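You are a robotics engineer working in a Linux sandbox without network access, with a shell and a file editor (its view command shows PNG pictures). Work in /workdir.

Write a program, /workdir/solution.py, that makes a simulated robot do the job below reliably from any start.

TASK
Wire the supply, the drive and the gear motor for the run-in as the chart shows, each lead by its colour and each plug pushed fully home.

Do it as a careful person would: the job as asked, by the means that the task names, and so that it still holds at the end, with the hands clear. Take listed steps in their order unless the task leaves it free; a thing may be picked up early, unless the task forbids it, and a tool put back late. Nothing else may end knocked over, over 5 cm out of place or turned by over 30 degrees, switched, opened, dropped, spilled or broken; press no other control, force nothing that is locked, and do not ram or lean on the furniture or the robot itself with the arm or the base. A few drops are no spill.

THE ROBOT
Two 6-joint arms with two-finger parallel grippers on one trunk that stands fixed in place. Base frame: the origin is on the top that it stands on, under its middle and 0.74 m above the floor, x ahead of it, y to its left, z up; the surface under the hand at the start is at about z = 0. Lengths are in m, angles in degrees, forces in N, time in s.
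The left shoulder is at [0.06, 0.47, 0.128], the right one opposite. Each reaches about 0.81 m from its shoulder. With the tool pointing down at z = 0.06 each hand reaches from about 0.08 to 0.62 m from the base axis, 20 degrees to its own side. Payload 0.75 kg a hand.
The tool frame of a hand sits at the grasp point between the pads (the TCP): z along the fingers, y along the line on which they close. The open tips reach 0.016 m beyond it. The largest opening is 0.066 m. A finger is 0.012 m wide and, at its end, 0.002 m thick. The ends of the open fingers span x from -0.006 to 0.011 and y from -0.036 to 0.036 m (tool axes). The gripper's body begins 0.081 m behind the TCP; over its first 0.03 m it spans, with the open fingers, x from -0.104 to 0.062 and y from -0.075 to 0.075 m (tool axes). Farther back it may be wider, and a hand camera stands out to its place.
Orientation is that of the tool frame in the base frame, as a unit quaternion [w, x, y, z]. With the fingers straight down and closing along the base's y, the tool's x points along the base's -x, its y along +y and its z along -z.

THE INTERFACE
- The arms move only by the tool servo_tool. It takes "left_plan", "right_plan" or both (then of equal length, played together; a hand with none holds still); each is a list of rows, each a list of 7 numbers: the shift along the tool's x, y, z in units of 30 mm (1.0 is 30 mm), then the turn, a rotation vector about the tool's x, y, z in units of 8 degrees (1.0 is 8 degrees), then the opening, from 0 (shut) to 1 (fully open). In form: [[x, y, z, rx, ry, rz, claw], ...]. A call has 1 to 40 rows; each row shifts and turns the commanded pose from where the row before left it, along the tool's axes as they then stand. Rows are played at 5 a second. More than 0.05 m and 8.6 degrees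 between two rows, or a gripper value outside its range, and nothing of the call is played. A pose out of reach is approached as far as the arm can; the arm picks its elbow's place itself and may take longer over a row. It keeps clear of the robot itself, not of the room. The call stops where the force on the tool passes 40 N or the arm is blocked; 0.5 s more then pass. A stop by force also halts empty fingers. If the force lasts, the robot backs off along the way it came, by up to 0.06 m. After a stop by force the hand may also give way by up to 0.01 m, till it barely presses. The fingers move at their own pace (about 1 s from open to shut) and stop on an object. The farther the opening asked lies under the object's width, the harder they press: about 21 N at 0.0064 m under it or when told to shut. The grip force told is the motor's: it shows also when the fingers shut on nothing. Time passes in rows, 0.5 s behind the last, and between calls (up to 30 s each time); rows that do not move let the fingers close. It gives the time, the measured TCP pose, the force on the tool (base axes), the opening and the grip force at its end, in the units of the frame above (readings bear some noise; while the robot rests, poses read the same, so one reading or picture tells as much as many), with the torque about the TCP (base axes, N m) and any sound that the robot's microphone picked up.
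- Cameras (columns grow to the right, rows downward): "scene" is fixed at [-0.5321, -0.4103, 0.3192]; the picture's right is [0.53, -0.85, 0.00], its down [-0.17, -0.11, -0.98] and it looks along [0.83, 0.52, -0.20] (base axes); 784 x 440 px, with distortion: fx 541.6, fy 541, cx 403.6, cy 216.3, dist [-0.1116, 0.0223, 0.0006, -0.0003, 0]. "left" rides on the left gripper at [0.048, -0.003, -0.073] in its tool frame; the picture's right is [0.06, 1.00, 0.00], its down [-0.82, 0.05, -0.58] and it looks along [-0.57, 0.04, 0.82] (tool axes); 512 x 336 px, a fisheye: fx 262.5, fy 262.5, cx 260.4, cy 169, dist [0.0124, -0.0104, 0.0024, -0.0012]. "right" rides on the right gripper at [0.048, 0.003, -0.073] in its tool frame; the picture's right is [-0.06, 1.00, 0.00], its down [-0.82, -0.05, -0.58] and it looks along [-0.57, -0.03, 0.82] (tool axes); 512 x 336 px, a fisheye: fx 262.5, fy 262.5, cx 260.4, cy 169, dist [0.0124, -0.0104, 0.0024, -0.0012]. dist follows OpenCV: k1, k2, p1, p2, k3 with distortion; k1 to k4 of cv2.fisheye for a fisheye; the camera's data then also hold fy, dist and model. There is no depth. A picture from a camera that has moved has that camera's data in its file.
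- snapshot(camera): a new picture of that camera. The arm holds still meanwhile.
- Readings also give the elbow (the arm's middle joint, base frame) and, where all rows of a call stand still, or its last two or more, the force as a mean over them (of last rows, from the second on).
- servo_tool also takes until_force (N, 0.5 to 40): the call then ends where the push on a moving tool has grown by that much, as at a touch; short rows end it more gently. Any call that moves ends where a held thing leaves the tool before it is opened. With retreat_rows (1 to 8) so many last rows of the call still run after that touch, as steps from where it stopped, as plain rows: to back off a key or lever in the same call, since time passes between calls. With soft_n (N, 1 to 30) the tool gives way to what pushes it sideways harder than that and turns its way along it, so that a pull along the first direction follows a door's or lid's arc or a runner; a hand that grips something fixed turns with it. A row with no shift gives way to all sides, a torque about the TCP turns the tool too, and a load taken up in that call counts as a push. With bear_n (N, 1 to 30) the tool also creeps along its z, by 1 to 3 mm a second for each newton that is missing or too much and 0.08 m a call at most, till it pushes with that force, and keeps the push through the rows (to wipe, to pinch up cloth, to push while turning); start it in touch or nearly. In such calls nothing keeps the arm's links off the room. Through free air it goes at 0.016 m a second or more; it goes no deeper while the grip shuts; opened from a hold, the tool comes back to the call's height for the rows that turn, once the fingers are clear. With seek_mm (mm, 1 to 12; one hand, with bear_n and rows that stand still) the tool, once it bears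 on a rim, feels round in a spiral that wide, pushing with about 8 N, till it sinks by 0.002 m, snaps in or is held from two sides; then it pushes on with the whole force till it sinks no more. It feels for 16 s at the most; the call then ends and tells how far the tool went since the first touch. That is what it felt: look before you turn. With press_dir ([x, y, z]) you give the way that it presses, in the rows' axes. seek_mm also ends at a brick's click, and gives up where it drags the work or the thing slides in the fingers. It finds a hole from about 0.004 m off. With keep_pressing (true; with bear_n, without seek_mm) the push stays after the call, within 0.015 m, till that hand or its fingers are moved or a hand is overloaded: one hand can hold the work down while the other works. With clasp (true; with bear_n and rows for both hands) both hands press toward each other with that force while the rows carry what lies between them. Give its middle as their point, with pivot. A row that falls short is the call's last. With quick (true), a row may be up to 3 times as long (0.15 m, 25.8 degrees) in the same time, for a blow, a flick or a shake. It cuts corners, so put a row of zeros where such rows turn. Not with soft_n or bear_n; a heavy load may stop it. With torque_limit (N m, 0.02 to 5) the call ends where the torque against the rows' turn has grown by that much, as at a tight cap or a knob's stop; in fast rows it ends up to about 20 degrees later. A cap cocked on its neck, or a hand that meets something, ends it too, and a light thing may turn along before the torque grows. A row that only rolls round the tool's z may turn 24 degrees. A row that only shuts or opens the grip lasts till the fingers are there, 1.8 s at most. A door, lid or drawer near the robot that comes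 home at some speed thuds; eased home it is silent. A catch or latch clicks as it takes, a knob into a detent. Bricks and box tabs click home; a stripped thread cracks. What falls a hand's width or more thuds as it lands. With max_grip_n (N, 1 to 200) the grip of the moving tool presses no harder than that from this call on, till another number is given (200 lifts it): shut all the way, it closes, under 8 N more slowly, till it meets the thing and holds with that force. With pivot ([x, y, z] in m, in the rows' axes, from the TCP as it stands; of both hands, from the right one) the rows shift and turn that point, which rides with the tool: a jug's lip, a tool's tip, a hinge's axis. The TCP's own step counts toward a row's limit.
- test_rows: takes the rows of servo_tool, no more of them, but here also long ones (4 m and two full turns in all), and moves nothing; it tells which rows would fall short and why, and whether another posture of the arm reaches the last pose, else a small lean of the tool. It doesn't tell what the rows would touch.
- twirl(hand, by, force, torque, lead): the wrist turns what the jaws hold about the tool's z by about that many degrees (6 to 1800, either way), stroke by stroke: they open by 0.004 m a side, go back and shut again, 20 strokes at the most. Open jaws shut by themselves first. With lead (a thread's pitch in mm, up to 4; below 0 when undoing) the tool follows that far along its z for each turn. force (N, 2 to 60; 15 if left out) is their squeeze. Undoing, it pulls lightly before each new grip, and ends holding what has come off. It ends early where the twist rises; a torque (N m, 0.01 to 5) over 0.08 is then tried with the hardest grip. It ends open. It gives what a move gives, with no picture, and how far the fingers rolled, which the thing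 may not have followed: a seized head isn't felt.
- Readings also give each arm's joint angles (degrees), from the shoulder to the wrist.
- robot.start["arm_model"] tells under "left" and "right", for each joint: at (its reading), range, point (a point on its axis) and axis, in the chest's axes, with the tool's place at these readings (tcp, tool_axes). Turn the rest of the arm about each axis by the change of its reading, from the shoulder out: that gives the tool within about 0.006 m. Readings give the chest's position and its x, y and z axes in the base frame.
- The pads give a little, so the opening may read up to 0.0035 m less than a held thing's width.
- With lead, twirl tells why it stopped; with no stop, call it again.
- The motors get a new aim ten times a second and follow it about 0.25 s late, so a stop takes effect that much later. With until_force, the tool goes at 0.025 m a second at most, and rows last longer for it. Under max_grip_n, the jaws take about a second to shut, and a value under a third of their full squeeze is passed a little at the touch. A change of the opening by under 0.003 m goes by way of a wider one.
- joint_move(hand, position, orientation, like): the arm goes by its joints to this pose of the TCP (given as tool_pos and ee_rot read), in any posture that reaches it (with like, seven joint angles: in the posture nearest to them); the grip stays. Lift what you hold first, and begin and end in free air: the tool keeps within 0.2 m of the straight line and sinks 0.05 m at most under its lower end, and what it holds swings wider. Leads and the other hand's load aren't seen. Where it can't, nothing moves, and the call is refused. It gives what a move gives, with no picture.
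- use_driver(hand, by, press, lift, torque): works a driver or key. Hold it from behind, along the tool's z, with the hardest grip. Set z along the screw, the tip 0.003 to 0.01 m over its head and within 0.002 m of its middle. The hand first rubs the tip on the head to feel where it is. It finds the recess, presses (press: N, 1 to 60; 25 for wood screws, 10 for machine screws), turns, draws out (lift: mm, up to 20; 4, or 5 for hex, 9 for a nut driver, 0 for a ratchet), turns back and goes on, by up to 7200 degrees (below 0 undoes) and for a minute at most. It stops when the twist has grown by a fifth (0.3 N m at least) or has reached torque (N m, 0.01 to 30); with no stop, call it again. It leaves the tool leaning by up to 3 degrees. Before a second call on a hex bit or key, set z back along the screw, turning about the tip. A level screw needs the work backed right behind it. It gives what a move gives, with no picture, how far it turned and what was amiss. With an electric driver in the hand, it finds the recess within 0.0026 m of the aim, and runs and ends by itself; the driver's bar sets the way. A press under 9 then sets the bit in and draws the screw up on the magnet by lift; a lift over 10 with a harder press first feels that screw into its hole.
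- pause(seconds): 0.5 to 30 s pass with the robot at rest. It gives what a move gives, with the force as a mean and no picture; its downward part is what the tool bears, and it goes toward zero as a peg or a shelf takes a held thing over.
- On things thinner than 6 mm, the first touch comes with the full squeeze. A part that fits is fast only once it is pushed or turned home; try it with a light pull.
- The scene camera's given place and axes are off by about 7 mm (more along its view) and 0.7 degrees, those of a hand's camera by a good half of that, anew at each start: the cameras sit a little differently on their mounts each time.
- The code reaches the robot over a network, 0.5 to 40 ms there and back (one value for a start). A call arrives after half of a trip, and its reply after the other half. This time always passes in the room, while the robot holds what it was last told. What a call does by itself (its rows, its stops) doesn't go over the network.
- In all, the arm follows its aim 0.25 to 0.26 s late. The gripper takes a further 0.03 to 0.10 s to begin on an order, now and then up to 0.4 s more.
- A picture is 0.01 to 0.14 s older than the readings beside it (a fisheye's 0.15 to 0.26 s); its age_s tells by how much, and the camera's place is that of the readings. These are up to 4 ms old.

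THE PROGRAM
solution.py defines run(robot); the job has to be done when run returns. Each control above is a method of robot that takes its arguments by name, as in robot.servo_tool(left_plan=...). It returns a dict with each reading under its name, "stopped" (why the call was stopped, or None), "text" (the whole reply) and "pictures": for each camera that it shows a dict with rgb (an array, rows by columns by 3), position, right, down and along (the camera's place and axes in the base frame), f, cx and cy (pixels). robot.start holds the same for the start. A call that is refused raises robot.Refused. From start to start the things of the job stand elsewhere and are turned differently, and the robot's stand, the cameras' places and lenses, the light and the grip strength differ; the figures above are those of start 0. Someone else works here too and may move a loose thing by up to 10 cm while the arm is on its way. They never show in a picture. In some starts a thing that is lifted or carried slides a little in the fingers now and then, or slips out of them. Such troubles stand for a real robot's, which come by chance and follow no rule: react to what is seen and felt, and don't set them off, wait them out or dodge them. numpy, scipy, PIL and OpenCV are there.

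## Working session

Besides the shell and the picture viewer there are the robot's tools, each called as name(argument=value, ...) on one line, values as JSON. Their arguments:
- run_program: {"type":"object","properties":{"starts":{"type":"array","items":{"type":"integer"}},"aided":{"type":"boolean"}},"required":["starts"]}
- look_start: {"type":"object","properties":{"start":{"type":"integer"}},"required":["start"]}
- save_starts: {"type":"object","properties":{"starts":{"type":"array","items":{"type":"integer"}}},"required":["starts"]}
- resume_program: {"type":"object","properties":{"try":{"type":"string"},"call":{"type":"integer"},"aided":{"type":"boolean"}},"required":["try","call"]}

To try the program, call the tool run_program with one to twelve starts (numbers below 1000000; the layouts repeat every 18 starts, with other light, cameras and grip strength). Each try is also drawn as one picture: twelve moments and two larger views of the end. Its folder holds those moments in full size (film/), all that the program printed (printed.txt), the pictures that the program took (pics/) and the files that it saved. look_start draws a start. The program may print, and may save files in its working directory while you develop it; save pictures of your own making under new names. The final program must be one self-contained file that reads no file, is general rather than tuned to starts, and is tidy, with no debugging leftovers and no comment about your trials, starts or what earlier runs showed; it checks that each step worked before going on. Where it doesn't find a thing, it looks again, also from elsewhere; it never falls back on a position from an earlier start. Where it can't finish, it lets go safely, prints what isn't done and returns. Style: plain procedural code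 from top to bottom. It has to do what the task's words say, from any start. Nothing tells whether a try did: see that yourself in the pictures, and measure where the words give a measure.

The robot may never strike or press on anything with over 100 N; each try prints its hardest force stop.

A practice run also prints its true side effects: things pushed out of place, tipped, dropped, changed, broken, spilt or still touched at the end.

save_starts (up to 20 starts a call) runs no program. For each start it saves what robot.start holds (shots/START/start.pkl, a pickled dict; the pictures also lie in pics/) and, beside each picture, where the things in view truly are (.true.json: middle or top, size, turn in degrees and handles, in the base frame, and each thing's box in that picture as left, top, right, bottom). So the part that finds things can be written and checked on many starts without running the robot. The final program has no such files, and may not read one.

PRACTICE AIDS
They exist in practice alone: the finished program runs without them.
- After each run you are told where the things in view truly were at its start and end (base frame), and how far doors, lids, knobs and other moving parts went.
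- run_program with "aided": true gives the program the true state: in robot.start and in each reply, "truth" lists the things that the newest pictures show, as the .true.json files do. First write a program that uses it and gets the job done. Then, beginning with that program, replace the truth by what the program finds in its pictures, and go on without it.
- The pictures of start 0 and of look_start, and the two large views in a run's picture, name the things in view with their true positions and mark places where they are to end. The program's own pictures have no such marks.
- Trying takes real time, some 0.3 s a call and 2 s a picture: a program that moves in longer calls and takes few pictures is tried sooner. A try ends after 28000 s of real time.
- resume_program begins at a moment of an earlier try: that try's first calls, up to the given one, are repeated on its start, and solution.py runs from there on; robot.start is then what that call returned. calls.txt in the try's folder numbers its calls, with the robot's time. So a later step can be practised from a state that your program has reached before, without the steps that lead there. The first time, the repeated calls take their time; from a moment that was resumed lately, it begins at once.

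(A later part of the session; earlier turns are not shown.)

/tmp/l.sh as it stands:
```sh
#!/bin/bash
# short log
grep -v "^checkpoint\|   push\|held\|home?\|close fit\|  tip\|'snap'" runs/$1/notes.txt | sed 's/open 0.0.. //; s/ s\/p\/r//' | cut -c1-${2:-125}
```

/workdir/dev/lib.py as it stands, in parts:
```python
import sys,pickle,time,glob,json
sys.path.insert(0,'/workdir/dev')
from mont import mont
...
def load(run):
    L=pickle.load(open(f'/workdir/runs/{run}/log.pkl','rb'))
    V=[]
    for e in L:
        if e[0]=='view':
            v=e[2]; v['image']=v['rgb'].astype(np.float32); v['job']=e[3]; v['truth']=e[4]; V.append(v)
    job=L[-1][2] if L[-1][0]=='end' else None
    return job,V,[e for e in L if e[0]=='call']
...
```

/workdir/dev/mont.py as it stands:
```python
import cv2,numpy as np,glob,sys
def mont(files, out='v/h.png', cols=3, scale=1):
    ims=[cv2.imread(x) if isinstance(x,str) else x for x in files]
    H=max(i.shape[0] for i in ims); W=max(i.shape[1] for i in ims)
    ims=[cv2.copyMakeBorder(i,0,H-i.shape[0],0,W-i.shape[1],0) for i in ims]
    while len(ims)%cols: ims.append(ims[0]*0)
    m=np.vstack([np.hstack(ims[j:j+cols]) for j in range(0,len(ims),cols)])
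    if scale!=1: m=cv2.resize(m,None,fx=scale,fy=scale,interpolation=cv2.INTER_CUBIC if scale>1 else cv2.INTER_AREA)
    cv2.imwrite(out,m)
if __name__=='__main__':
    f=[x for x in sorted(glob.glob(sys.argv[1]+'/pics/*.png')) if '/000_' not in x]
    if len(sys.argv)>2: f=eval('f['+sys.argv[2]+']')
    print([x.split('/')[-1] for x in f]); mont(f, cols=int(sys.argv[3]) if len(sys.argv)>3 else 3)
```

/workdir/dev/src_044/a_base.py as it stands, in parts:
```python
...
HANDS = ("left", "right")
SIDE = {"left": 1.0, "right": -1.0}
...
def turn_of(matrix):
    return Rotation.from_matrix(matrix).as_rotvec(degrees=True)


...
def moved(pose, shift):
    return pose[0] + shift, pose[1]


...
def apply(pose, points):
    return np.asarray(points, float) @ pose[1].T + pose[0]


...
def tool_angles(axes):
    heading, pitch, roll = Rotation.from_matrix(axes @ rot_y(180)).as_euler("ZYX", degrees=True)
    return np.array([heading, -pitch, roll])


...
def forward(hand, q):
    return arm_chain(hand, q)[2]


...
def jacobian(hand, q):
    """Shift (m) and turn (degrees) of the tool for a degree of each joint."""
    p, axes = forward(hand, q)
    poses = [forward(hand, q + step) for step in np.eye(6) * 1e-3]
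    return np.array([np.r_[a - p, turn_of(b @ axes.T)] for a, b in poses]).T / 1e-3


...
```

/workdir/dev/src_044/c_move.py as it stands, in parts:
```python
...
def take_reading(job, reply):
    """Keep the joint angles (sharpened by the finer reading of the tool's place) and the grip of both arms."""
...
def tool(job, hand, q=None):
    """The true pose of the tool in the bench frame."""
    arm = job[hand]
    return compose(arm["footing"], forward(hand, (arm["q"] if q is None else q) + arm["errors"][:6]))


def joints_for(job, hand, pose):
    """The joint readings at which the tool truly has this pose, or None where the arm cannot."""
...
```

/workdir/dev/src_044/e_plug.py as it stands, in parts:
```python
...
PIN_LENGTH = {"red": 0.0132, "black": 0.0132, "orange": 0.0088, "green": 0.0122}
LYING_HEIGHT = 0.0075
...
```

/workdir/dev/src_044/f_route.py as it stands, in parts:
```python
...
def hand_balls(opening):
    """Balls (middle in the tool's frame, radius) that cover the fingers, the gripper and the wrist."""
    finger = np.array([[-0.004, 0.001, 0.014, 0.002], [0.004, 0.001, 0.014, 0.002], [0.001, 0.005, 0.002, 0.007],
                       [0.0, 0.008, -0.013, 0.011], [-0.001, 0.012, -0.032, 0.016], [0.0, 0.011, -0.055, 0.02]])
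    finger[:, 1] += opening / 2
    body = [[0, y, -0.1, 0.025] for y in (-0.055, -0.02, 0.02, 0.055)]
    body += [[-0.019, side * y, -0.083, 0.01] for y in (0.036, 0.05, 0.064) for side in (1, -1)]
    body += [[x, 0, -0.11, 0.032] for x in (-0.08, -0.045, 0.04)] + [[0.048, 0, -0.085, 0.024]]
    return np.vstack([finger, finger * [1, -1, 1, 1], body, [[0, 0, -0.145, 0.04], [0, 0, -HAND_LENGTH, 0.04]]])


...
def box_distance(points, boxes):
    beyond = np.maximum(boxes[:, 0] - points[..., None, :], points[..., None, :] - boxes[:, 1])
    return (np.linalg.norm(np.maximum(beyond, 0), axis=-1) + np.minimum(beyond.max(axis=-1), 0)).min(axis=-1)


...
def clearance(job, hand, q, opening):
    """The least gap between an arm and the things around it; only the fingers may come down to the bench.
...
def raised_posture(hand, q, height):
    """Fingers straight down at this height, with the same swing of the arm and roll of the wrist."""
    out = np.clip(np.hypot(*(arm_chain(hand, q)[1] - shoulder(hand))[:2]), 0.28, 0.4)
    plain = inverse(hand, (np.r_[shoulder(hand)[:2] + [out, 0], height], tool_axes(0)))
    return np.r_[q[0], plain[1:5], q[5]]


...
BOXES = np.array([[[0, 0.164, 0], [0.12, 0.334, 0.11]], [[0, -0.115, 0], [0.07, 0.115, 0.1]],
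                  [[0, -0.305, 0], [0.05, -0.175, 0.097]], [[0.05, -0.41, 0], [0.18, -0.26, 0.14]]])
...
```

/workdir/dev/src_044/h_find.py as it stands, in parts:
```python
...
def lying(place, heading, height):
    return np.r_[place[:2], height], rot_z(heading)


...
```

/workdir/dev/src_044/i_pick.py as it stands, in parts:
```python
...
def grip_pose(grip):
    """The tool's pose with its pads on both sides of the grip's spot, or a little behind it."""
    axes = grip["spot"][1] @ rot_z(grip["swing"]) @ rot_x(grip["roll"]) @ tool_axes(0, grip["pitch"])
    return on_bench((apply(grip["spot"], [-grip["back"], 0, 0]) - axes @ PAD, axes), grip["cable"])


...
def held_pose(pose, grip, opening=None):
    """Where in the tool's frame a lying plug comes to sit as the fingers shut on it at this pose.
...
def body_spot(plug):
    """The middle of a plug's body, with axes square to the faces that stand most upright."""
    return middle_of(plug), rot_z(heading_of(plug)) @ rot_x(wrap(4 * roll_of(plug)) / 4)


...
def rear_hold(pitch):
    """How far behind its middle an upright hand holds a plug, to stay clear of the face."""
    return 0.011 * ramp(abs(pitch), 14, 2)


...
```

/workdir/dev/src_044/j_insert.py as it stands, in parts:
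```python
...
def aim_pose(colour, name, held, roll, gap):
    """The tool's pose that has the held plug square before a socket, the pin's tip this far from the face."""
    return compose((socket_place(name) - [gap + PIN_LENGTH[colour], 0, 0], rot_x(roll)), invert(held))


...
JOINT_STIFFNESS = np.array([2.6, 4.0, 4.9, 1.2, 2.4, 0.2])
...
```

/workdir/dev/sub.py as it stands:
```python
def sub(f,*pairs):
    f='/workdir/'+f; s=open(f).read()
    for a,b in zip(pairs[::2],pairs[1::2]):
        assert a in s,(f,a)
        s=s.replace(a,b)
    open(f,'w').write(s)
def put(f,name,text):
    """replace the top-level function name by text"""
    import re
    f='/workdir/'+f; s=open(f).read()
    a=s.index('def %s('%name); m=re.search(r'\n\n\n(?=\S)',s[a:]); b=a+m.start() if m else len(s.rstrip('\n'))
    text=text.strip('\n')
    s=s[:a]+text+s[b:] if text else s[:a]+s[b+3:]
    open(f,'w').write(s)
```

```bash
cd /workdir; export OMP_NUM_THREADS=1; cat > /tmp/e46.py <<'E'
import sys; sys.path.insert(0,'/workdir/dev')
from sub import *
sub('src/f_route.py','    body += [[-0.019, side * y, -0.083, 0.01] for y in (0.036, 0.05, 0.064) for side in (1, -1)]\n','',
 '[0.0, 0.011, -0.055, 0.02]])','[0.0, 0.011, -0.055, 0.02],\n                       [-0.0185, 0.013, -0.054, 0.008]])')
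E
python3 /tmp/e46.py; cat > /tmp/c4.py <<'E'
import sys,re; sys.path.insert(0,'/workdir/dev')
from lib import *
rows=pickle.load(open('/tmp/rows.pkl','rb'))
hit=[r for r in rows if r['T'][1]<-0.7 and abs(r['T'][2])>0.25]; free=[r for r in rows if abs(r['T'][1])<0.3]
B=hand_balls(0.0145)
cl=lambda r:(box_distance(apply(r['pose'],B[:,:3]),BOXES)-B[:,3]).min()*1000
print(np.percentile([cl(r) for r in hit],[0,5,50,95,100]),np.percentile([cl(r) for r in free],[0,1,5,50]))
job=pickle.load(open('runs/043_start29/check603.pkl','rb')); job['plugged']=[]
for h in HANDS: job[h]['q']=raised_posture(h,np.zeros(6),0.32)
plug=lying(np.array([-0.1,-0.3]),0,LYING_HEIGHT)
for pitch in (-1,2,5,7,9,12,14):
 for back in (0.005,0.011):
  for roll in (10,15,20,25,30,35,40,48):
    grip = {"hand": 'left', "colour": 'orange', "socket": 'MOTOR', "plug": plug, "spot": body_spot(plug), "cable": False,"swing": 0, "pitch": pitch, "roll": 0, "back": back}
    held=held_pose(grip_pose(grip),grip); out=[]
    for gap,lift in ((-0.0088,0),(0,0),(0.009,0),(0.012,0.0),(0.012,0.01)):
        pose=moved(aim_pose('orange','MOTOR',held,roll,gap),[0,0,lift]); q=joints_for(job,'left',pose)
        out.append(None if q is None else (round(q[2]),round(float(1000*clearance(job,'left',q,0.024)),1)))
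    if out[2] and out[0][1]>0 and out[2][1]>-8: print(pitch,back,roll,'hand %.1f'%cl({'pose':aim_pose('orange','MOTOR',held,roll,-0.0088)}),out)
E
python3 /tmp/c4.py
```

```text
[-1.906 -1.168 -0.121  0.452  0.554] [-3.608 -3.183 -0.244  4.296]
2 0.011 10 hand 2.5 [(49, 1.8), (46, 5.9), (41, -4.1), (40, -6.9), (38, -6.7)]
5 0.011 15 hand 3.9 [(52, 3.3), (49, 7.1), (45, -4.0), (43, -8.0), (42, -7.0)]
5 0.011 20 hand 2.5 [(59, 2.1), (56, 10.9), (52, 11.3), (51, 7.9), (50, 9.8)]
5 0.011 25 hand 2.1 [(64, 2.1), (62, 10.9), (58, 10.6), (57, 8.9), (56, 11.2)]
5 0.011 30 hand 2.1 [(69, 2.1), (67, 10.9), (64, 8.8), (63, 6.9), (62, 10.2)]
5 0.011 35 hand 2.1 [(73, 2.1), (71, 10.9), (68, 7.8), (67, 5.9), (67, 9.9)]
5 0.011 40 hand 2.1 [(77, 2.1), (75, 10.9), (72, 6.8), (71, 5.0), (71, 9.5)]
7 0.005 15 hand 1.4 [(52, 0.6), (48, 5.4), (44, -5.9), (43, -9.9), (41, -9.0)]
7 0.011 20 hand 4.9 [(56, 4.5), (53, 12.9), (49, 2.8), (48, -0.7), (47, 0.9)]
7 0.011 25 hand 4.4 [(62, 4.4), (59, 11.5), (56, 6.5), (55, 5.0), (54, 6.9)]
7 0.011 30 hand 4.4 [(67, 4.4), (64, 9.7), (61, 4.1), (60, 2.2), (59, 5.3)]
7 0.011 35 hand 4.4 [(71, 4.4), (69, 8.7), (66, 2.9), (65, 1.0), (64, 4.9)]
7 0.011 40 hand 4.4 [(75, 4.4), (73, 7.5), (70, 2.2), (69, 0.4), (68, 4.9)]
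9 0.005 20 hand 1.6 [(56, 1.0), (52, 9.7), (49, 0.9), (47, -2.6), (46, -1.0)]
9 0.005 25 hand 0.7 [(62, 0.7), (59, 9.5), (55, 5.8), (54, 4.4), (53, 6.1)]
9 0.005 30 hand 0.7 [(67, 0.7), (64, 8.7), (61, 3.0), (60, 1.2), (59, 4.2)]
9 0.005 35 hand 0.7 [(71, 0.7), (68, 7.5), (65, 1.8), (64, -0.2), (64, 3.7)]
9 0.005 40 hand 0.7 [(75, 0.7), (72, 6.4), (69, 1.0), (68, -0.8), (68, 3.6)]
9 0.011 20 hand 7.3 [(54, 6.9), (50, 4.3), (46, -6.1), (44, -9.7), (43, -8.4)]
9 0.011 25 hand 6.7 [(59, 6.7), (56, 7.3), (53, 3.1), (52, 1.9), (50, 3.2)]
9 0.011 30 hand 6.7 [(65, 6.7), (62, 4.9), (58, -0.6), (57, -2.3), (56, 0.4)]
9 0.011 35 hand 6.7 [(69, 6.7), (66, 3.7), (63, -2.1), (62, -4.0), (62, -0.2)]
9 0.011 40 hand 6.7 [(73, 6.7), (70, 2.8), (68, -2.7), (67, -4.5), (66, -0.1)]
12 0.005 25 hand 4.3 [(58, 4.2), (54, 4.8), (51, 0.2), (49, -3.0), (48, -1.5)]
12 0.005 30 hand 4.2 [(63, 4.2), (60, 1.5), (57, -3.6), (55, -5.1), (54, -2.9)]
12 0.005 35 hand 4.2 [(67, 4.2), (65, -0.1), (62, -5.9), (60, -7.8), (60, -4.2)]
12 0.005 40 hand 4.2 [(71, 4.2), (69, -1.1), (66, -6.7), (65, -8.6), (64, -4.1)]
12 0.011 25 hand 10.3 [(55, 6.1), (52, 2.3), (48, -6.1), (47, -9.1), (45, -8.0)]
12 0.011 30 hand 10.2 [(61, 3.1), (58, -2.0), (54, -6.4), (53, -7.5), (52, -5.9)]
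14 0.005 25 hand 6.6 [(55, 5.4), (51, 1.6), (47, -7.7), (46, -10.7), (45, -9.6)]
14 0.005 30 hand 6.6 [(60, 2.1), (57, -2.9), (54, -6.9), (52, -7.8), (51, -6.5)]
```

```bash
cd /workdir; export OMP_NUM_THREADS=1; cat > /tmp/c5.py <<'E'
import sys,re; sys.path.insert(0,'/workdir/dev')
from lib import *
B=hand_balls(0.0145)
cl=lambda r:(box_distance(apply(r['pose'],B[:,:3]),BOXES)-B[:,3]).min()*1000
job=pickle.load(open('runs/043_start29/check603.pkl','rb')); job['plugged']=eval(sys.argv[4]) if len(sys.argv)>4 else []
for h in HANDS: job[h]['q']=raised_posture(h,np.zeros(6),0.32)
plug=lying(np.array([-0.1,-0.3]),0,LYING_HEIGHT)
hand,colour,name=sys.argv[1:4]
for pitch in (5,9,14,19,25):
  for roll in (20,25,30,35,40,44,48,52,56):
    roll*=SIDE[hand]
    grip = {"hand": hand, "colour": colour, "socket": name, "plug": plug, "spot": body_spot(plug), "cable": False,"swing": 0, "pitch": pitch, "roll": 0, "back": rear_hold(pitch)}
    held=held_pose(grip_pose(grip),grip); out=[]
    for gap,lift in ((-PIN_LENGTH[colour],0),(0,0),(0.012,0.01),(0.018,0.025),(0.028,0.03)):
        pose=moved(aim_pose(colour,name,held,roll,gap),[0,0,lift]); q=joints_for(job,hand,pose)
        out.append(None if q is None else (round(q[2]),round(float(1000*clearance(job,hand,q,0.024)),1)))
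    if out[2] and out[0][1]>0 and out[2][1]>-4: print(pitch,roll,'hand %.1f'%cl({'pose':aim_pose(colour,name,held,roll,-PIN_LENGTH[colour])}),out)
E
python3 /tmp/c5.py right orange MOTOR; echo; python3 /tmp/c5.py right black - ; echo;  python3 /tmp/c5.py right black "0 V"
```

```text
9 -20.0 hand 1.2 [(57, 0.6), (52, 13.6), (45, 27.7), (40, 37.5), (33, 48.1)]
9 -25.0 hand 0.3 [(62, 0.3), (58, 13.5), (53, 26.5), (48, 37.4), (43, 47.7)]
9 -30.0 hand 0.3 [(67, 0.3), (63, 13.5), (58, 25.7), (55, 35.6), (50, 46.8)]
9 -35.0 hand 0.3 [(72, 0.3), (68, 13.5), (63, 25.5), (60, 33.8), (56, 44.9)]
9 -40.0 hand 0.3 [(76, 0.3), (72, 13.1), (68, 25.2), (65, 32.4), (61, 43.2)]
14 -20.0 hand 2.9 [(52, 2.2), (46, 15.1), (38, 29.3), (31, 36.4), None]
14 -25.0 hand 1.7 [(58, 1.6), (53, 14.8), (47, 28.0), (41, 36.4), (34, 46.4)]
14 -30.0 hand 1.6 [(63, 1.6), (59, 14.8), (53, 27.1), (49, 36.4), (43, 46.4)]
14 -35.0 hand 1.6 [(68, 1.6), (63, 14.8), (59, 26.8), (55, 35.3), (50, 46.4)]
14 -40.0 hand 1.6 [(72, 1.6), (68, 14.8), (63, 26.8), (60, 33.8), (56, 44.7)]
19 -20.0 hand 5.1 [(44, 5.1), (36, 18.3), (24, 30.3), None, None]
19 -25.0 hand 5.1 [(51, 5.1), (45, 18.3), (37, 30.3), (29, 36.3), None]
19 -30.0 hand 5.1 [(57, 5.1), (51, 18.3), (45, 30.3), (39, 36.3), (32, 46.3)]
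19 -35.0 hand 5.1 [(62, 5.1), (57, 18.3), (51, 30.3), (47, 36.3), (41, 46.3)]
19 -40.0 hand 5.1 [(66, 5.1), (61, 18.3), (56, 30.3), (52, 36.3), (47, 46.3)]

9 -20.0 hand 0.3 [(92, 0.3), (88, 13.5), (84, 25.6), (81, 35.2), (78, 46.3)]
9 -40.0 hand 0.3 [(101, 0.3), (98, 3.2), (94, 15.7), (91, 31.5), None]
14 -20.0 hand 1.6 [(88, 1.6), (85, 14.8), (81, 27.0), (78, 36.4), (74, 46.4)]
14 -40.0 hand 1.6 [(97, 1.6), (94, 6.2), (90, 19.9), (88, 32.8), None]
19 -20.0 hand 5.1 [(84, 5.1), (80, 18.3), (76, 30.3), (72, 36.3), (68, 46.3)]
19 -40.0 hand 5.1 [(93, 5.1), (89, 11.7), (85, 24.5), None, None]
19 -44.0 hand 0.9 [(94, 0.9), (90, 6.5), (87, 17.9), (84, 33.2), (81, 39.9)]
25 -20.0 hand 5.0 [(78, 5.0), (74, 18.2), (69, 30.2), (65, 36.2), (61, 46.2)]
25 -44.0 hand 5.0 [(88, 5.0), (84, 10.7), (80, 22.8), (77, 36.2), (74, 46.2)]
25 -48.0 hand 1.7 [(89, 1.7), (85, 3.4), (81, 15.9), (79, 32.0), (75, 40.5)]Traceback (most recent call last):
  File "/tmp/c5.py", line 17, in <module>
    if out[2] and out[0][1]>0 and out[2][1]>-4: print(pitch,roll,'hand %.1f'%cl({'pose':aim_pose(colour,name,held,roll,-PIN_LENGTH[colour])}),out)
                  ~~~~~~^^^
TypeError: 'NoneType' object is not subscriptable
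Traceback (most recent call last):
  File "/tmp/c5.py", line 17, in <module>
    if out[2] and out[0][1]>0 and out[2][1]>-4: print(pitch,roll,'hand %.1f'%cl({'pose':aim_pose(colour,name,held,roll,-PIN_LENGTH[colour])}),out)
                  ~~~~~~^^^
TypeError: 'NoneType' object is not subscriptable
```

```bash
cd /workdir; export OMP_NUM_THREADS=1; sed -i 's/if out\[2\] and out\[0\]\[1\]/if out[2] and out[0] and out[0][1]/; s/(round(q\[2\]),/(round(q[2]),round(q[4]),/; s/out\[0\]\[1\]/out[0][2]/; s/out\[2\]\[1\]/out[2][2]/' /tmp/c5.py; python3 /tmp/c5.py right orange MOTOR; echo;  python3 /tmp/c5.py right orange MOTOR "['-','0 V']"; echo;  python3 /tmp/c5.py right orange MOTOR "['-','0 V','+','24 V']"
```

```text
9 -25.0 hand 0.3 [(42, 72, 0.3), (37, 74, 9.1), (26, 80, 22.2), None, None]
9 -30.0 hand 0.3 [(50, 65, 0.3), (46, 67, 9.1), (39, 71, 21.3), (33, 76, 31.7), (21, 81, 39.3)]
9 -35.0 hand 0.3 [(56, 60, 0.3), (53, 62, 9.1), (47, 65, 21.1), (43, 68, 29.6), (36, 72, 40.8)]
9 -40.0 hand 0.3 [(62, 56, 0.3), (59, 57, 9.1), (54, 60, 21.1), (50, 63, 28.1), (45, 66, 39.0)]
9 -44.0 hand 0.3 [(65, 53, 0.3), (63, 54, 7.0), (58, 57, 18.4), (55, 60, 27.3), (50, 62, 38.0)]
14 -30.0 hand 1.6 [(44, 72, 1.6), (39, 74, 10.4), (29, 80, 22.7), None, None]
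14 -35.0 hand 1.6 [(51, 67, 1.6), (47, 68, 10.4), (40, 72, 22.4), (34, 76, 31.2), (24, 81, 42.0)]
14 -40.0 hand 1.6 [(57, 62, 1.6), (53, 64, 10.4), (48, 67, 22.4), (43, 70, 29.5), (37, 73, 40.5)]
14 -44.0 hand 1.6 [(61, 60, 1.6), (57, 61, 9.2), (52, 64, 21.9), (48, 67, 28.7), (43, 69, 39.4)]
19 -35.0 hand 5.1 [(42, 75, 5.1), (37, 77, 13.9), (26, 82, 25.9), None, None]
19 -40.0 hand 5.1 [(49, 70, 5.1), (45, 72, 13.9), (37, 76, 25.9), (31, 79, 31.9), None]
19 -44.0 hand 5.1 [(53, 67, 5.1), (50, 69, 13.2), (43, 72, 25.9), (38, 75, 31.9), (30, 79, 41.9)]
19 -48.0 hand 4.2 [(57, 65, 4.2), (54, 67, 7.3), (48, 70, 20.8), (44, 72, 31.9), (37, 75, 41.8)]
25 -44.0 hand 5.0 [(42, 77, 5.0), (37, 79, 13.8), (26, 84, 25.8), None, None]
25 -48.0 hand 5.0 [(47, 74, 5.0), (42, 76, 13.2), (34, 80, 24.4), (27, 83, 31.8), None]

9 -25.0 hand 0.3 [(42, 72, 0.3), (37, 74, 4.8), (26, 80, 12.5), None, None]
9 -30.0 hand 0.3 [(50, 65, 0.3), (46, 67, 0.6), (39, 71, 10.2), (33, 76, 21.0), (21, 81, 27.1)]
14 -30.0 hand 1.6 [(44, 72, 0.6), (39, 74, 0.6), (29, 80, 10.2), None, None]

9 -25.0 hand 0.3 [(42, 72, 0.3), (37, 74, 4.8), (26, 80, 12.5), None, None]
9 -30.0 hand 0.3 [(50, 65, 0.3), (46, 67, 0.6), (39, 71, 10.2), (33, 76, 21.0), (21, 81, 27.1)]
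14 -30.0 hand 1.6 [(44, 72, 0.6), (39, 74, 0.6), (29, 80, 10.2), None, None]
```

```bash
cd /workdir; export OMP_NUM_THREADS=1; cat > /tmp/w2.py <<'E'
import sys,re; sys.path.insert(0,'/workdir/dev')
from lib import *
for spec in sys.argv[1:]:
  run,a,b=spec.split(':'); a,b=int(a),int(b); print('==',run)
  job,V,C=load(run); N={}
  for l in open('runs/%s/notes.txt'%run):
    m=re.match(r'\[(\d+)\] +(.*)',l)
    if m: N[int(m[1])]=m[2][:28]
  for c in C:
    if not a<=c[1]<=b: continue
    hand=c[3].get('hand') or ('left' if 'left_plan' in c[3] else 'right'); r=c[4]; take_reading(job,r)
    p,ax=forward(hand,job[hand]['q']); R=job[hand]['footing'][1]; t=tool(job,hand)
    print(c[1],hand[0],len(c[3].get(hand+'_plan',[])),(t[0]*1000).round(1),tool_angles(t[1]).round(1),'F',(R@r[hand+'_wrist_force']).round(),'tq',(ax.T@r[hand+'_ft_torque']).round(1),'o',r[hand+'_opening'],'STOP' if r['stopped'] else '',N.get(c[1],''))
E
timeout 300 python3 /tmp/w2.py 044_start11:222:238 044_start101:253:258 044_start101:339:344 044_start191:326:332 044_start29:231:236 044_start47:213:218
```

```text
== 044_start11
222 r 5 [-18.7  37.9  57.9] [  7.8   9.5 -40.7] F [-14.  -3.  -2.] tq [-0.2  0.  -0.1] o 0.0138  push 25 [ 8.6 -0.5  0.2] [13
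223 r 5 [-18.3  38.   58. ] [  7.5   9.2 -40.7] F [-16.  -2.  -2.] tq [-0.1  0.  -0.1] o 0.0138  push 29 [ 9.  -0.6  0.1] [16
224 r 6 [-17.4  37.   55.7] [  6.5   9.9 -40.9] F [-12.   5.   6.] tq [ 0.  -0.1 -0. ] o 0.0138  push 32 [ 9.8 -2.1 -1.8] [11
225 r 6 [-15.2  36.9  56.9] [  7.2   8.9 -40.7] F [-17.   0.  -4.] tq [ 0.3 -0.4 -0.2] o 0.0138  push 36 [12.  -1.8 -1.1] [17
226 r 6 [-14.8  36.6  57.3] [  7.8   7.7 -40.9] F [-28. -10.  -7.] tq [-0.5 -1.  -0.5] o 0.0138  push 39 [12.2 -1.9 -1.2] [28
228 r 8 [-20.6  32.7  53.4] [ 11.1  10.8 -40.2] F [-9. -5.  3.] tq [-0.  -0.   0.1] o 0.0138 STOP 
229 r 7 [-22.6  31.7  54.2] [ 13.8  11.7 -39.5] F [-8. -5.  4.] tq [-0.  -0.2  0.1] o 0.0138 STOP 
230 r 8 [-22.2  39.9  62. ] [ 13.8  13.4 -39.1] F [ 2. -1. -6.] tq [ 0.2 -0.3  0.1] o 0.0139 STOP lay down at [-0.0807  0.2092
231 r 16 [-21.1  41.9  61.9] [  4.9  14.  -35.2] F [ 5. -1. -5.] tq [ 0.1  0.1 -0. ] o 0.0139 STOP 
232 r 19 [-21.8  47.8  76.2] [ -0.3  17.2 -31.4] F [ 7.  6. -0.] tq [-0.   0.2 -0. ] o 0.0 STOP 
233 r 3 [-21.   45.4  78.6] [  0.2  17.3 -32.2] F [ 1.  1. -2.] tq [-0.  -0.2  0. ] o 0.0  
234 r 4 [-22.4  43.9  81.6] [  0.5  16.9 -32.7] F [-0. -1. -2.] tq [ 0.   0.1 -0. ] o 0.0348  
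235 r 8 [-36.1  64.2 130. ] [  1.3  15.8 -34.5] F [-2. -3. -2.] tq [0.1 0.1 0. ] o 0.0348  
236 r 9 [-110.5   98.5  198.2] [ -0.3 -15.6 -16.4] F [-2. -2. -2.] tq [-0.  -0.1  0. ] o 0.0659  
238 r 40 [-100.6  445.7   82.8] [86.8  7.  -1.5] F [1. 0. 2.] tq [0.1 0.  0. ] o 0.0441  
== 044_start101
253 l 5 [-23.8 -31.1  56. ] [-1.2  3.  24.9] F [-12.  -1.   7.] tq [ 0.3 -0.5  0.1] o 0.0138  push 19 [ 2.7 -0.7 -1.5] [12
254 l 6 [-23.6 -30.8  56.1] [-1.4  2.5 24.5] F [-11.  -4.  -5.] tq [ 0.1 -0.2  0.2] o 0.0138  push 22 [ 2.8 -0.6 -1.6] [11
255 l 6 [-23.8 -30.7  56.5] [-1.8  1.8 24.5] F [-12.  -5. -10.] tq [-0.4 -0.2  0.5] o 0.0139  push 26 [ 2.6 -0.7 -1.6] [12
256 l 7 [-23.9 -30.8  56.8] [-1.8  1.6 24.4] F [ -5. -16.  -2.] tq [-0.5 -0.4  0.6] o 0.0139  push 29 [ 2.5 -0.7 -1.3] [ 5
257 l 6 [-23.7 -31.   59.2] [-2.9 -0.3 25.6] F [ 4. -1. -5.] tq [-0.   0.2  0. ] o 0.0138 STOP push 33 [ 2.5 -1.3  0.2] [-3
== 044_start101
339 l 6 [-26.3 -30.5  55.5] [ 1.1  0.1 19.6] F [-8. -8.  6.] tq [-0.2 -0.8  0.4] o 0.0146  push 23 [ 3.  -0.4 -0.3] [8.
340 l 6 [-26.5 -30.5  55.6] [ 1.  -0.3 19.5] F [-13.  -6.   7.] tq [-0.1 -1.1  0.5] o 0.0146  push 26 [ 2.7 -0.6 -0.4] [13
341 l 7 [-26.6 -30.6  55.6] [ 1.  -0.5 19.4] F [-16.  -6.   9.] tq [ 0.2 -1.1  0.5] o 0.0146  push 30 [ 2.7 -0.7 -0.6] [16
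342 l 7 [-27.  -30.7  55.9] [ 1.  -1.  19.4] F [-20.  -4.  12.] tq [ 0.2 -1.4  0.6] o 0.0146  push 33 [ 2.2 -0.7 -0.5] [20
343 l 7 [-25.7 -32.   61.2] [ 0.5 -2.6 20.8] F [ 7. -7. -4.] tq [-0.2  0.3 -0. ] o 0.0142 STOP push 37 [ 3.2 -2.1  4.1] [-6
== 044_start191
326 r 6 [-15.6  34.3  56.7] [  5.6  10.4 -30.4] F [-14.   6.   6.] tq [-0.1 -0.2 -0. ] o 0.0137  push 36 [11.5 -1.9 -1.9] [14
327 r 7 [-14.7  34.2  57.8] [  6.1   9.3 -30.5] F [-24.  -6.  -5.] tq [-0.3 -0.8 -0.3] o 0.0137  push 40 [12.3 -1.8 -1.2] [24
328 r 7 [-14.6  33.9  58.2] [  6.7   8.3 -30.6] F [-32.  -8.  -5.] tq [-0.5 -1.7 -0.7] o 0.0136  push 43 [12.2 -1.9 -1.3] [32
330 r 8 [-27.5  35.9  43.9] [  8.6  12.6 -29. ] F [-18. -10.  -3.] tq [ 0.  -0.   0.1] o 0.0138 STOP 
331 r 6 [-47.3  29.6  70.6] [  9.8  10.9 -30.7] F [11.  8. -1.] tq [0.1 0.1 0.1] o 0.0137  
332 r 9 [-50.   48.1 136. ] [ 11.3   8.9 -32.3] F [-7. -6. -1.] tq [ 0.  -0.1  0. ] o 0.0137  lay down at [-0.0732  0.2116
== 044_start29
231 l 3 [-26.4 -28.8  51.1] [-2.4  2.2 25.1] F [-11.  11.  -2.] tq [ 0.1 -0.1 -0.1] o 0.0139  push 2 [ 0.5  0.8 -0.3] [ 11
232 l 3 [-25.6 -28.9  51.4] [-2.   1.8 25.4] F [-16.  14.  -3.] tq [ 0.1 -0.  -0.1] o 0.0139  push 5 [ 1.3  1.  -0.1] [ 15
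233 l 3 [-24.3 -29.2  51.6] [-1.8  1.7 25.5] F [-18.  16.  -3.] tq [ 0.1  0.  -0.2] o 0.0139  push 9 [ 2.6  0.8 -0.1] [ 18
234 l 4 [-24.4 -29.1  51.8] [-1.8  1.3 25.2] F [-10.   4.  -6.] tq [-0.3  0.1 -0. ] o 0.0139  push 12 [2.5 0.8 0. ] [ 9.8 
235 l 4 [-24.7 -29.2  53. ] [-2.2 -0.  25.9] F [ 4. -2. -2.] tq [-0.1 -0.1  0. ] o 0.0139 STOP push 16 [2.1 0.7 0.6] [-4.1 
== 044_start47
213 l 5 [-24.1 -31.4  56.5] [-1.   2.4 24.7] F [-21.  12.  -7.] tq [0. 0. 0.] o 0.014  push 17 [ 4.4  0.4 -1.7] [ 2
214 l 5 [-23.5 -31.2  57.1] [-1.7  1.8 24.9] F [-23.  10.  -7.] tq [-0.1 -0.4  0.2] o 0.0139  push 21 [ 4.9  0.2 -1.4] [ 2
215 l 5 [-23.5 -31.2  57.4] [-2.   1.3 24.8] F [-27.  13.  -7.] tq [ 0.1 -1.   0.5] o 0.0139  push 24 [ 4.9  0.1 -1.4] [ 2
216 l 6 [-23.5 -30.9  58.1] [-2.4  0.7 24.9] F [-3.  4.  1.] tq [ 0.1 -0.2 -0. ] o 0.0139 STOP push 28 [ 4.8  0.2 -1. ] [ 2
218 l 7 [-54.9 -25.3  68.3] [-1.8  2.3 26.3] F [ 8. -7.  0.] tq [-0. -0. -0.] o 0.014  
```

```bash
cd /workdir; export OMP_NUM_THREADS=1; cat > /tmp/c6.py <<'E'
import sys,re; sys.path.insert(0,'/workdir/dev')
from lib import *
for run in sys.argv[1:]:
    job,V,C=load(run); N={}; sock=None
    for l in open('runs/'+run+'/notes.txt'):
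        m=re.search(r'GRIP (\w+) (\w+) (.*) body',l)
        if m: sock=m[3]
        m=re.match(r'\[(\d+)\]    push (.*)',l)
        if m: N[int(m[1])]=(sock,[float(x) for x in re.findall(r'-?\d+\.?\d*',m[2])])
    prev=None
    for c in C:
        if c[2]!='servo_tool' or c[1] not in N: continue
        hand='left' if 'left_plan' in c[3] else 'right'; r=c[4]; take_reading(job,r)
        t=tool(job,hand)
        if c[1]-1 not in N: first=t
        if r.get('heard')=='snap':
            t,p=prev; R=job[hand]['footing'][1]; J=jacobian(hand,job[hand]['q']); J=np.vstack([R@J[:3],R@J[3:]]); g=J@(J[0]/JOINT_STIFFNESS); g/=g[0]; lead=(p[0]-p[1])/1000
            print(run[4:],hand[0],N[c[1]][0].ljust(14),'lead %2.0f'%(lead*1000),'turned',turn_of(t[1]@first[1].T).round(1),'model',(-g[3:]*lead).round(1),'yz ff',(g[1:3]*lead*1000).round(1),'lean',p[-2:])
        prev=t,N[c[1]][1]
E
timeout 400 python3 /tmp/c6.py 044_start104 044_start105 044_start106 044_start119 044_start137
```

```text
start104 r motor ENCODER  lead  5 turned [0.1 0.4 0.2] model [-0.1  0.8  0. ] yz ff [-0.1  2.1] lean [0.2, 0.4]
start104 r ENCODER        lead 15 turned [0.2 1.2 0.9] model [0.  1.3 0.8] yz ff [-3.3  2.4] lean [-0.0, 0.8]
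start104 l 0 V            lead  7 turned [0.  0.4 0.1] model [-0.1  0.8 -0.4] yz ff [1.7 2. ] lean [-0.6, 0.1]
start104 r -              lead 19 turned [-0.   0.8  1. ] model [0.1 1.3 1.3] yz ff [-4.4  2.2] lean [0.3, 0.1]
start104 l 24 V           lead  7 turned [0.6 1.  0.5] model [ 0.3  1.2 -0.1] yz ff [-0.2  2.3] lean [-0.6, 2.2]
start104 l +              lead 12 turned [-0.1  1.  -0.5] model [-0.   0.9 -0.7] yz ff [2.7 1.9] lean [-0.2, 0.6]
start104 r motor POWER    lead  5 turned [-0.2  0.4  0.2] model [-0.   0.6  0.2] yz ff [-0.7  1.6] lean [-0.0, 0.1]
start104 r MOTOR          lead 13 turned [0.1 0.9 0.8] model [0.  1.  0.8] yz ff [-3.1  1.8] lean [0.0, 0.3]
start105 l 24 V           lead  3 turned [ 0.   0.7 -0.1] model [ 0.1  0.5 -0. ] yz ff [0.2 1.2] lean [-0.4, 1.3]
start105 l +              lead 16 turned [-0.2  1.1 -0.2] model [-0.   1.2 -1. ] yz ff [3.6 2.1] lean [-0.4, 0.4]
start105 l 0 V            lead  8 turned [ 0.2  0.7 -0.7] model [-0.1  0.8 -0.5] yz ff [1.9 1.9] lean [-0.5, 1.0]
start105 l -              lead 26 turned [-0.3  1.4 -1.7] model [-0.1  1.8 -1.8] yz ff [6.2 2.9] lean [0.9, 0.8]
start105 r motor ENCODER  lead  2 turned [ 0.1  0.6 -0.3] model [-0.1  0.4 -0.1] yz ff [0.3 1.2] lean [-0.2, 0.8]
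start105 r ENCODER        lead  8 turned [0.1 0.7 0.5] model [0.  0.7 0.4] yz ff [-1.6  1.7] lean [-0.1, 0.6]
start105 r motor POWER    lead  6 turned [-0.   0.4 -0.3] model [-0.2  0.9  0. ] yz ff [-0.   2.3] lean [-0.0, -0.7]
start105 r MOTOR          lead 13 turned [0.1 1.  1. ] model [0.  1.1 0.8] yz ff [-3.   2.3] lean [-0.1, 0.6]
start106 l 24 V           lead  6 turned [0.1 0.7 0.4] model [ 0.1  0.8 -0.1] yz ff [0.6 2.1] lean [-0.3, 1.2]
start106 l +              lead 13 turned [-0.   0.8 -0.3] model [-0.1  0.9 -0.9] yz ff [3.1 1.8] lean [-0.2, -0.3]
start106 r motor POWER    lead  3 turned [-0.   0.4 -0.6] model [-0.1  0.5 -0. ] yz ff [0.  1.5] lean [-0.1, 0.1]
start106 r MOTOR          lead 10 turned [-0.3  0.6  0.8] model [0.  0.9 0.6] yz ff [-2.4  1.9] lean [-0.1, -0.5]
start106 l 0 V            lead 13 turned [ 0.1  1.4 -0.2] model [ 0.   1.3 -0.7] yz ff [2.7 2.7] lean [-1.0, 1.9]
start106 l -              lead 18 turned [ 0.1  1.  -0.8] model [-0.1  1.2 -1.3] yz ff [4.1 2. ] lean [-0.8, -1.3]
start119 l MOTOR          lead 18 turned [0.  1.4 1.5] model [0.2 1.5 1.7] yz ff [10.7 -3.5] lean [0.7, -3.7]
start119 l motor POWER    lead  8 turned [-0.2  0.7  0.6] model [0.  1.3 0.6] yz ff [ 4.9 -1.8] lean [1.2, 1.6]
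start119 r -              lead 22 turned [ 0.4  1.3 -2. ] model [-0.3  1.4 -2.7] yz ff [-12.1  -3.3] lean [-2.1, 0.0]
start119 r 0 V            lead  9 turned [-0.3  1.4 -1.1] model [-0.3  1.  -1.4] yz ff [-4.3 -3.1] lean [1.1, -1.2]
start119 l ENCODER        lead 21 turned [-0.5  1.7  1.2] model [-0.1  2.2  1.6] yz ff [13.3 -4.8] lean [2.0, -2.1]
start119 l motor ENCODER  lead  7 turned [-0.   1.2  0.6] model [0.  1.3 0.4] yz ff [ 3.8 -1.9] lean [-0.3, 1.0]
start119 r +              lead 22 turned [ 0.5  1.3 -2.3] model [-0.3  1.8 -2.7] yz ff [-12.6  -3.7] lean [-2.9, -2.3]
start119 r 24 V           lead  7 turned [ 0.   1.  -1.4] model [-0.2  1.1 -1.2] yz ff [-2.4 -2.8] lean [-0.4, -2.5]
start137 l MOTOR          lead 14 turned [0.2 0.9 1.5] model [0.2 1.2 1.3] yz ff [ 8.4 -3. ] lean [0.5, -1.3]
start137 l motor POWER    lead 11 turned [-0.3  1.7  0.9] model [0.  1.8 0.8] yz ff [ 6.6 -3. ] lean [0.4, -1.6]
start137 r -              lead 18 turned [ 0.2  1.  -2.4] model [-0.3  1.1 -2.3] yz ff [-10.1  -2.8] lean [-1.0, -1.0]
start137 r 0 V            lead 11 turned [-0.   1.  -1.5] model [-0.3  1.2 -1.7] yz ff [-5.2 -3.9] lean [-1.9, -2.2]
start137 l ENCODER        lead 15 turned [0.7 1.8 1.5] model [-0.1  1.5  1.2] yz ff [ 9.8 -3.4] lean [-2.6, -4.1]
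start137 l motor ENCODER  lead  7 turned [-0.2  0.9  0. ] model [0.  1.3 0.5] yz ff [ 3.8 -1.9] lean [-0.4, 0.9]
start137 r +              lead 20 turned [ 0.1  1.8 -2.7] model [-0.3  1.7 -2.5] yz ff [-11.3  -3.4] lean [-0.4, -0.7]
start137 r 24 V           lead  6 turned [-0.1  0.9 -0.8] model [-0.2  0.9 -1. ] yz ff [-2.1 -2.4] lean [0.6, -0.6]
```

```bash
cd /workdir; /tmp/l.sh 044_start105 170 | sed -n '18,70p'; echo; /tmp/l.sh 044_start119 150 | grep -v shut
```

```text
[148] == LEAD black 3 [0, 0, 1, 0] {'black': -3.1, 'orange': -0.8, 'green': 2.1}
[150] survey left -0.11 0.06 0 [([-0.047, 0.029], -62, 0, 0.69)]
[150] GRIP left black - body [-0.047  0.029] -62 8 19 11 cost 3.2
[157] shut 0.0 0.014 [ 1.2 -0.3  0.6]
[183] == LEAD orange 4 [0, 0, 1, 0] {'orange': -0.6, 'green': 1.7}
[183] GRIP left orange None cable [-0.084 -0.038] 90 180 15 0 cost 4.2
[185] not there [([-0.137, 0.171], 170, 0, 1.0), ([-0.101, -0.075], -138, 0, 0.88)]
[185] == LEAD orange 4 [0, 0, 2, 0] {'orange': -0.2, 'green': 1.0}
[185] no grip for orange
[188] survey right -0.11 0.06 0 [([-0.148, 0.172], 157, 0, 1.0), ([-0.101, -0.073], -131, 0, 1.0)]
[188] == LEAD green 4 [0, 0, 4, 0] {'orange': 0.9, 'green': 0.7}
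[188] GRIP right green motor ENCODER body [-0.09  -0.242] -85 0 19 0 cost 0.0
[195] shut 0.0 0.0147 [-0.2  0.1 -0.9]
[196] pull [-0.0903 -0.242 ] to [-0.1   -0.329  0.115] -78 end [-0.1014  0.113 ] -> [-0.1053  0.0017] 86
[217] == LEAD green 5 [0, 0, 4, 0] {'orange': 0.5, 'green': -1.3}
[219] survey right -0.11 0.06 0 [([-0.101, 0.003], 91, 0, 0.93)]
[219] GRIP right green ENCODER body [-0.101  0.003] 91 0 19 0 cost 0.0
[226] shut 0.0 0.0152 [1.9 0.3 1.3]
[248] == LEAD orange 6 [0, 0, 4, 0] {'orange': 0.3}
[248] GRIP right orange None cable [-0.094 -0.042] 70 0 0 0 cost 2.2
[250] not there [([-0.149, 0.171], 164, 0, 1.0), ([-0.089, -0.075], -97, 0, 0.95)]
[250] == LEAD orange 6 [0, 0, 5, 0] {'orange': 3.4}
[250] GRIP right orange None cable [-0.084 -0.02 ] 90 0 0 0 cost 2.0
[256] shut 0.0 0.0002 [-1.3 -0.4 -0.3]
[258] shut 0.014 0.0021 [ 1.6  1.5 16.4]
[259] lay down at [-0.1261 -0.0024  0.0157] [96.761  0.     0.   ] 
[266] survey right -0.11 0.06 0 [([-0.149, 0.172], 165, 0, 1.0), ([-0.126, -0.066], -91, 0, 1.0)]
[266] == LEAD orange 6 [0, 0, 6, 0] {'orange': 1.6}
[266] GRIP right orange motor POWER body [-0.126 -0.066] -91 0 14 -5 cost 0.4
[273] shut 0.0 0.0141 [ 0.1  0.2 -0.3]
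[274] pull [-0.1261 -0.0654] to [-0.1   -0.291  0.115] 0 end [-0.1487  0.1718] -> [-0.1696 -0.0598] 82
[295] == LEAD orange 7 [0, 0, 0, 0] {'orange': -3.1}
[297] survey right -0.13 0.1 -20 [([-0.169, -0.024], 82, 0, 1.0)]
[297] GRIP right orange MOTOR body [-0.169 -0.024] 82 0 19 0 cost 0.0
[304] shut 0.0 0.0139 [0.3 0.4 0.4]

[0] bench [  0.4156   0.0054 179.4646] chart 24 V
[42] learnt [True, True] [28, 32]
[42] == LEAD green 0 [0, 0, 0, 0] {'red': 8.1, 'black': 3.5, 'orange': 3.3, 'green': 1.0}
[42] GRIP left green None body [-0.068 -0.275] -76 0 10 10 cost 1.4
[51] lay down at [-0.0313 -0.5421  0.0197] [-61.7538   9.8466  10.1511] towing
[60] survey left -0.11 0.21 0 [([-0.137, -0.251], 87, 0, 0.98)]
[62] survey left -0.14 0.25 -20 [([-0.136, -0.251], 87, 0, 1.0)]
[62] == LEAD orange 0 [0, 0, 0, 1] {'red': 9.7, 'black': 6.9, 'orange': 4.7, 'green': 12.8}
[62] GRIP left orange None cable [-0.122 -0.134] 90 180 0 -20 cost 5.4
[71] lay down at [-0.084  -0.4371  0.0155] [-90.6259   0.     -20.    ] towing
[80] survey left -0.11 0.21 0 [([-0.091, -0.19], 89, 0, 1.0)]
[82] survey left -0.11 0.06 0 [([-0.091, -0.19], 89, 0, 1.0)]
[82] == LEAD orange 0 [0, 0, 1, 1] {'red': 9.7, 'black': 6.9, 'orange': 3.5, 'green': 10.2}
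[84] survey left -0.11 0.21 0 [([-0.091, -0.19], 88, 0, 1.0)]
[86] survey left -0.11 0.06 0 [([-0.091, -0.19], 88, 0, 1.0)]
[86] GRIP left orange MOTOR body [-0.091 -0.19 ] 88 -27 5 0 cost 5.4
[117] == LEAD orange 1 [0, 0, 0, 1] {'red': 9.7, 'black': 6.5, 'orange': -4.1, 'green': 9.8}
[119] survey left -0.11 0.21 0 [([-0.121, -0.305], -83, 0, 1.0)]
[119] GRIP left orange None body [-0.121 -0.305] -83 180 10 0 cost 2.8
[127] lay down at [-0.0806 -0.211   0.0184] [-120.   10.    0.] 
[132] == LEAD orange 1 [0, 0, 1, 1] {'red': 9.7, 'black': 6.5, 'orange': -4.1, 'green': 9.7}
[134] survey left -0.11 0.21 0 [([-0.069, -0.219], 27, 0, 1.0)]
[134] GRIP left orange motor POWER body [-0.069 -0.219] 27 0 19 5 cost 1.1
[163] == LEAD black 2 [0, 0, 0, 1] {'red': 9.7, 'black': 6.5, 'green': 9.7}
[163] GRIP right black None body [-0.052  0.158] 91 180 -5 10 cost 2.0
[173] slipped
[179] survey right -0.11 0.21 0 [([-0.055, 0.156], 96, 0, 0.97), ([-0.032, -0.199], -88, 0, 0.92)]
[179] == LEAD black 2 [0, 1, 0, 1] {'red': 9.9, 'black': 6.5, 'green': 9.7}
[179] GRIP right black None cable [-0.05   0.122] 90 0 0 -10 cost 2.7
[195] == LEAD black 2 [0, 2, 0, 1] {'red': 9.8, 'black': 7.2, 'green': 9.7}
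[195] GRIP right black None body [-0.053  0.157] 96 -20 10 -10 cost 3.2
[197] not there [([-0.04, 0.157], 88, 0, 1.0), ([-0.032, -0.199], -88, 0, 0.92)]
[197] == LEAD black 2 [0, 3, 0, 1] {'red': 9.8, 'black': 7.9, 'green': 9.7}
[197] GRIP right black None body [-0.04   0.157] 88 -20 10 -10 cost 2.4
[205] lay down at [-0.0871  0.482   0.0197] [ 91.7538   9.8466 -10.1511] towing
[214] survey right -0.11 0.21 0 [([-0.091, 0.484], 52, 0, 1.0), ([-0.095, 0.189], -92, 0, 1.0)]
[214] == LEAD black 2 [0, 4, 0, 1] {'red': 10.2, 'black': 8.6, 'green': 9.7}
[214] GRIP right red None body [-0.136  0.07 ] 92 180 10 -10 cost 2.3
[222] slipped
[228] survey right -0.11 0.06 0 [([-0.106, -0.282], -72, 0, 1.0), ([-0.135, 0.07], 88, 0, 1.0)]
[228] == LEAD black 2 [1, 4, 0, 1] {'red': 10.2, 'black': 9.0, 'green': 12.0}
[228] GRIP right red None body [-0.135  0.07 ] 88 180 25 0 cost 3.3
[236] lay down at [-0.12    0.5417  0.0193] [-90.  25.   0.] towing
[244] survey right -0.11 0.21 0 [([-0.121, 0.196], -75, 0, 1.0)]
[246] survey right -0.14 0.25 -20 [([-0.119, 0.196], -75, 0, 1.0)]
[246] == LEAD black 2 [2, 4, 0, 1] {'red': 11.6, 'black': 9.1, 'green': 12.0}
[246] GRIP right black - body [-0.094  0.19 ] -92 0 19 0 cost 3.0
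[254] pull [-0.0923  0.1907] to [-0.07   0.029  0.09 ] -78 end [-0.0912  0.4858] -> [-0.0909  0.3688] 90
[280] == LEAD black 3 [2, 0, 0, 1] {'red': 10.1, 'black': -1.3, 'green': 12.0}
[282] survey right -0.11 0.21 0 [([-0.097, 0.316], 78, 0, 1.0)]
[282] GRIP right black 0 V body [-0.097  0.316] 78 0 14 0 cost 0.6
[313] == LEAD red 4 [2, 0, 0, 1] {'red': 10.0, 'green': 12.0}
[315] survey right -0.11 0.21 0 [([-0.123, 0.2], -75, 0, 0.79)]
[317] survey right -0.14 0.25 -20 [([-0.121, 0.199], -75, 0, 0.93)]
[317] GRIP right red None cable [-0.132  0.234] 110 0 0 0 cost 2.4
[324] lay down at [-0.1215  0.2757  0.0157] [124.9335   0.       0.    ] 
[331] survey right -0.14 0.25 -20 [([-0.097, 0.239], -49, 0, 0.98)]
[333] survey right -0.11 0.21 0 [([-0.098, 0.238], -49, 0, 1.0)]
[333] == LEAD green 4 [3, 0, 0, 1] {'red': 12.8, 'green': 12.0}
[336] survey left -0.11 0.21 0 [([-0.138, -0.25], 85, 0, 0.98)]
[338] survey left -0.14 0.25 -20 [([-0.138, -0.25], 85, 0, 0.98)]
[338] GRIP left green ENCODER body [-0.138 -0.25 ] 85 0 -1 5 cost 3.8
[371] == LEAD green 5 [3, 0, 0, 0] {'red': 12.8, 'green': -4.3}
[373] survey left -0.14 0.25 -20 []
[375] survey left -0.11 0.21 0 [([-0.092, -0.37], -69, 0, 0.93)]
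[375] GRIP left green motor ENCODER body [-0.092 -0.37 ] -69 180 -21 0 cost 2.8
[403] == LEAD red 6 [3, 0, 0, 0] {'red': 12.8}
[406] survey right -0.14 0.25 -20 [([-0.097, 0.239], -48, 0, 1.0)]
[408] survey right -0.11 0.21 0 [([-0.098, 0.238], -49, 0, 1.0)]
[408] GRIP right red + body [-0.098  0.238] -49 0 19 0 cost 1.5
[416] pull [-0.0958  0.2394] to [-0.07   0.041  0.115] -78 end [-0.3316  0.5056] -> [-0.2128  0.3378] 122
[443] == LEAD red 7 [0, 0, 0, 0] {'red': -4.5}
[445] survey right -0.14 0.25 -20 []
[447] survey right -0.13 0.1 -20 []
[449] survey right -0.11 0.21 0 [([-0.124, 0.371], 91, 0, 1.0)]
[449] GRIP right red 24 V body [-0.124  0.371] 91 0 19 0 cost 0.4
```

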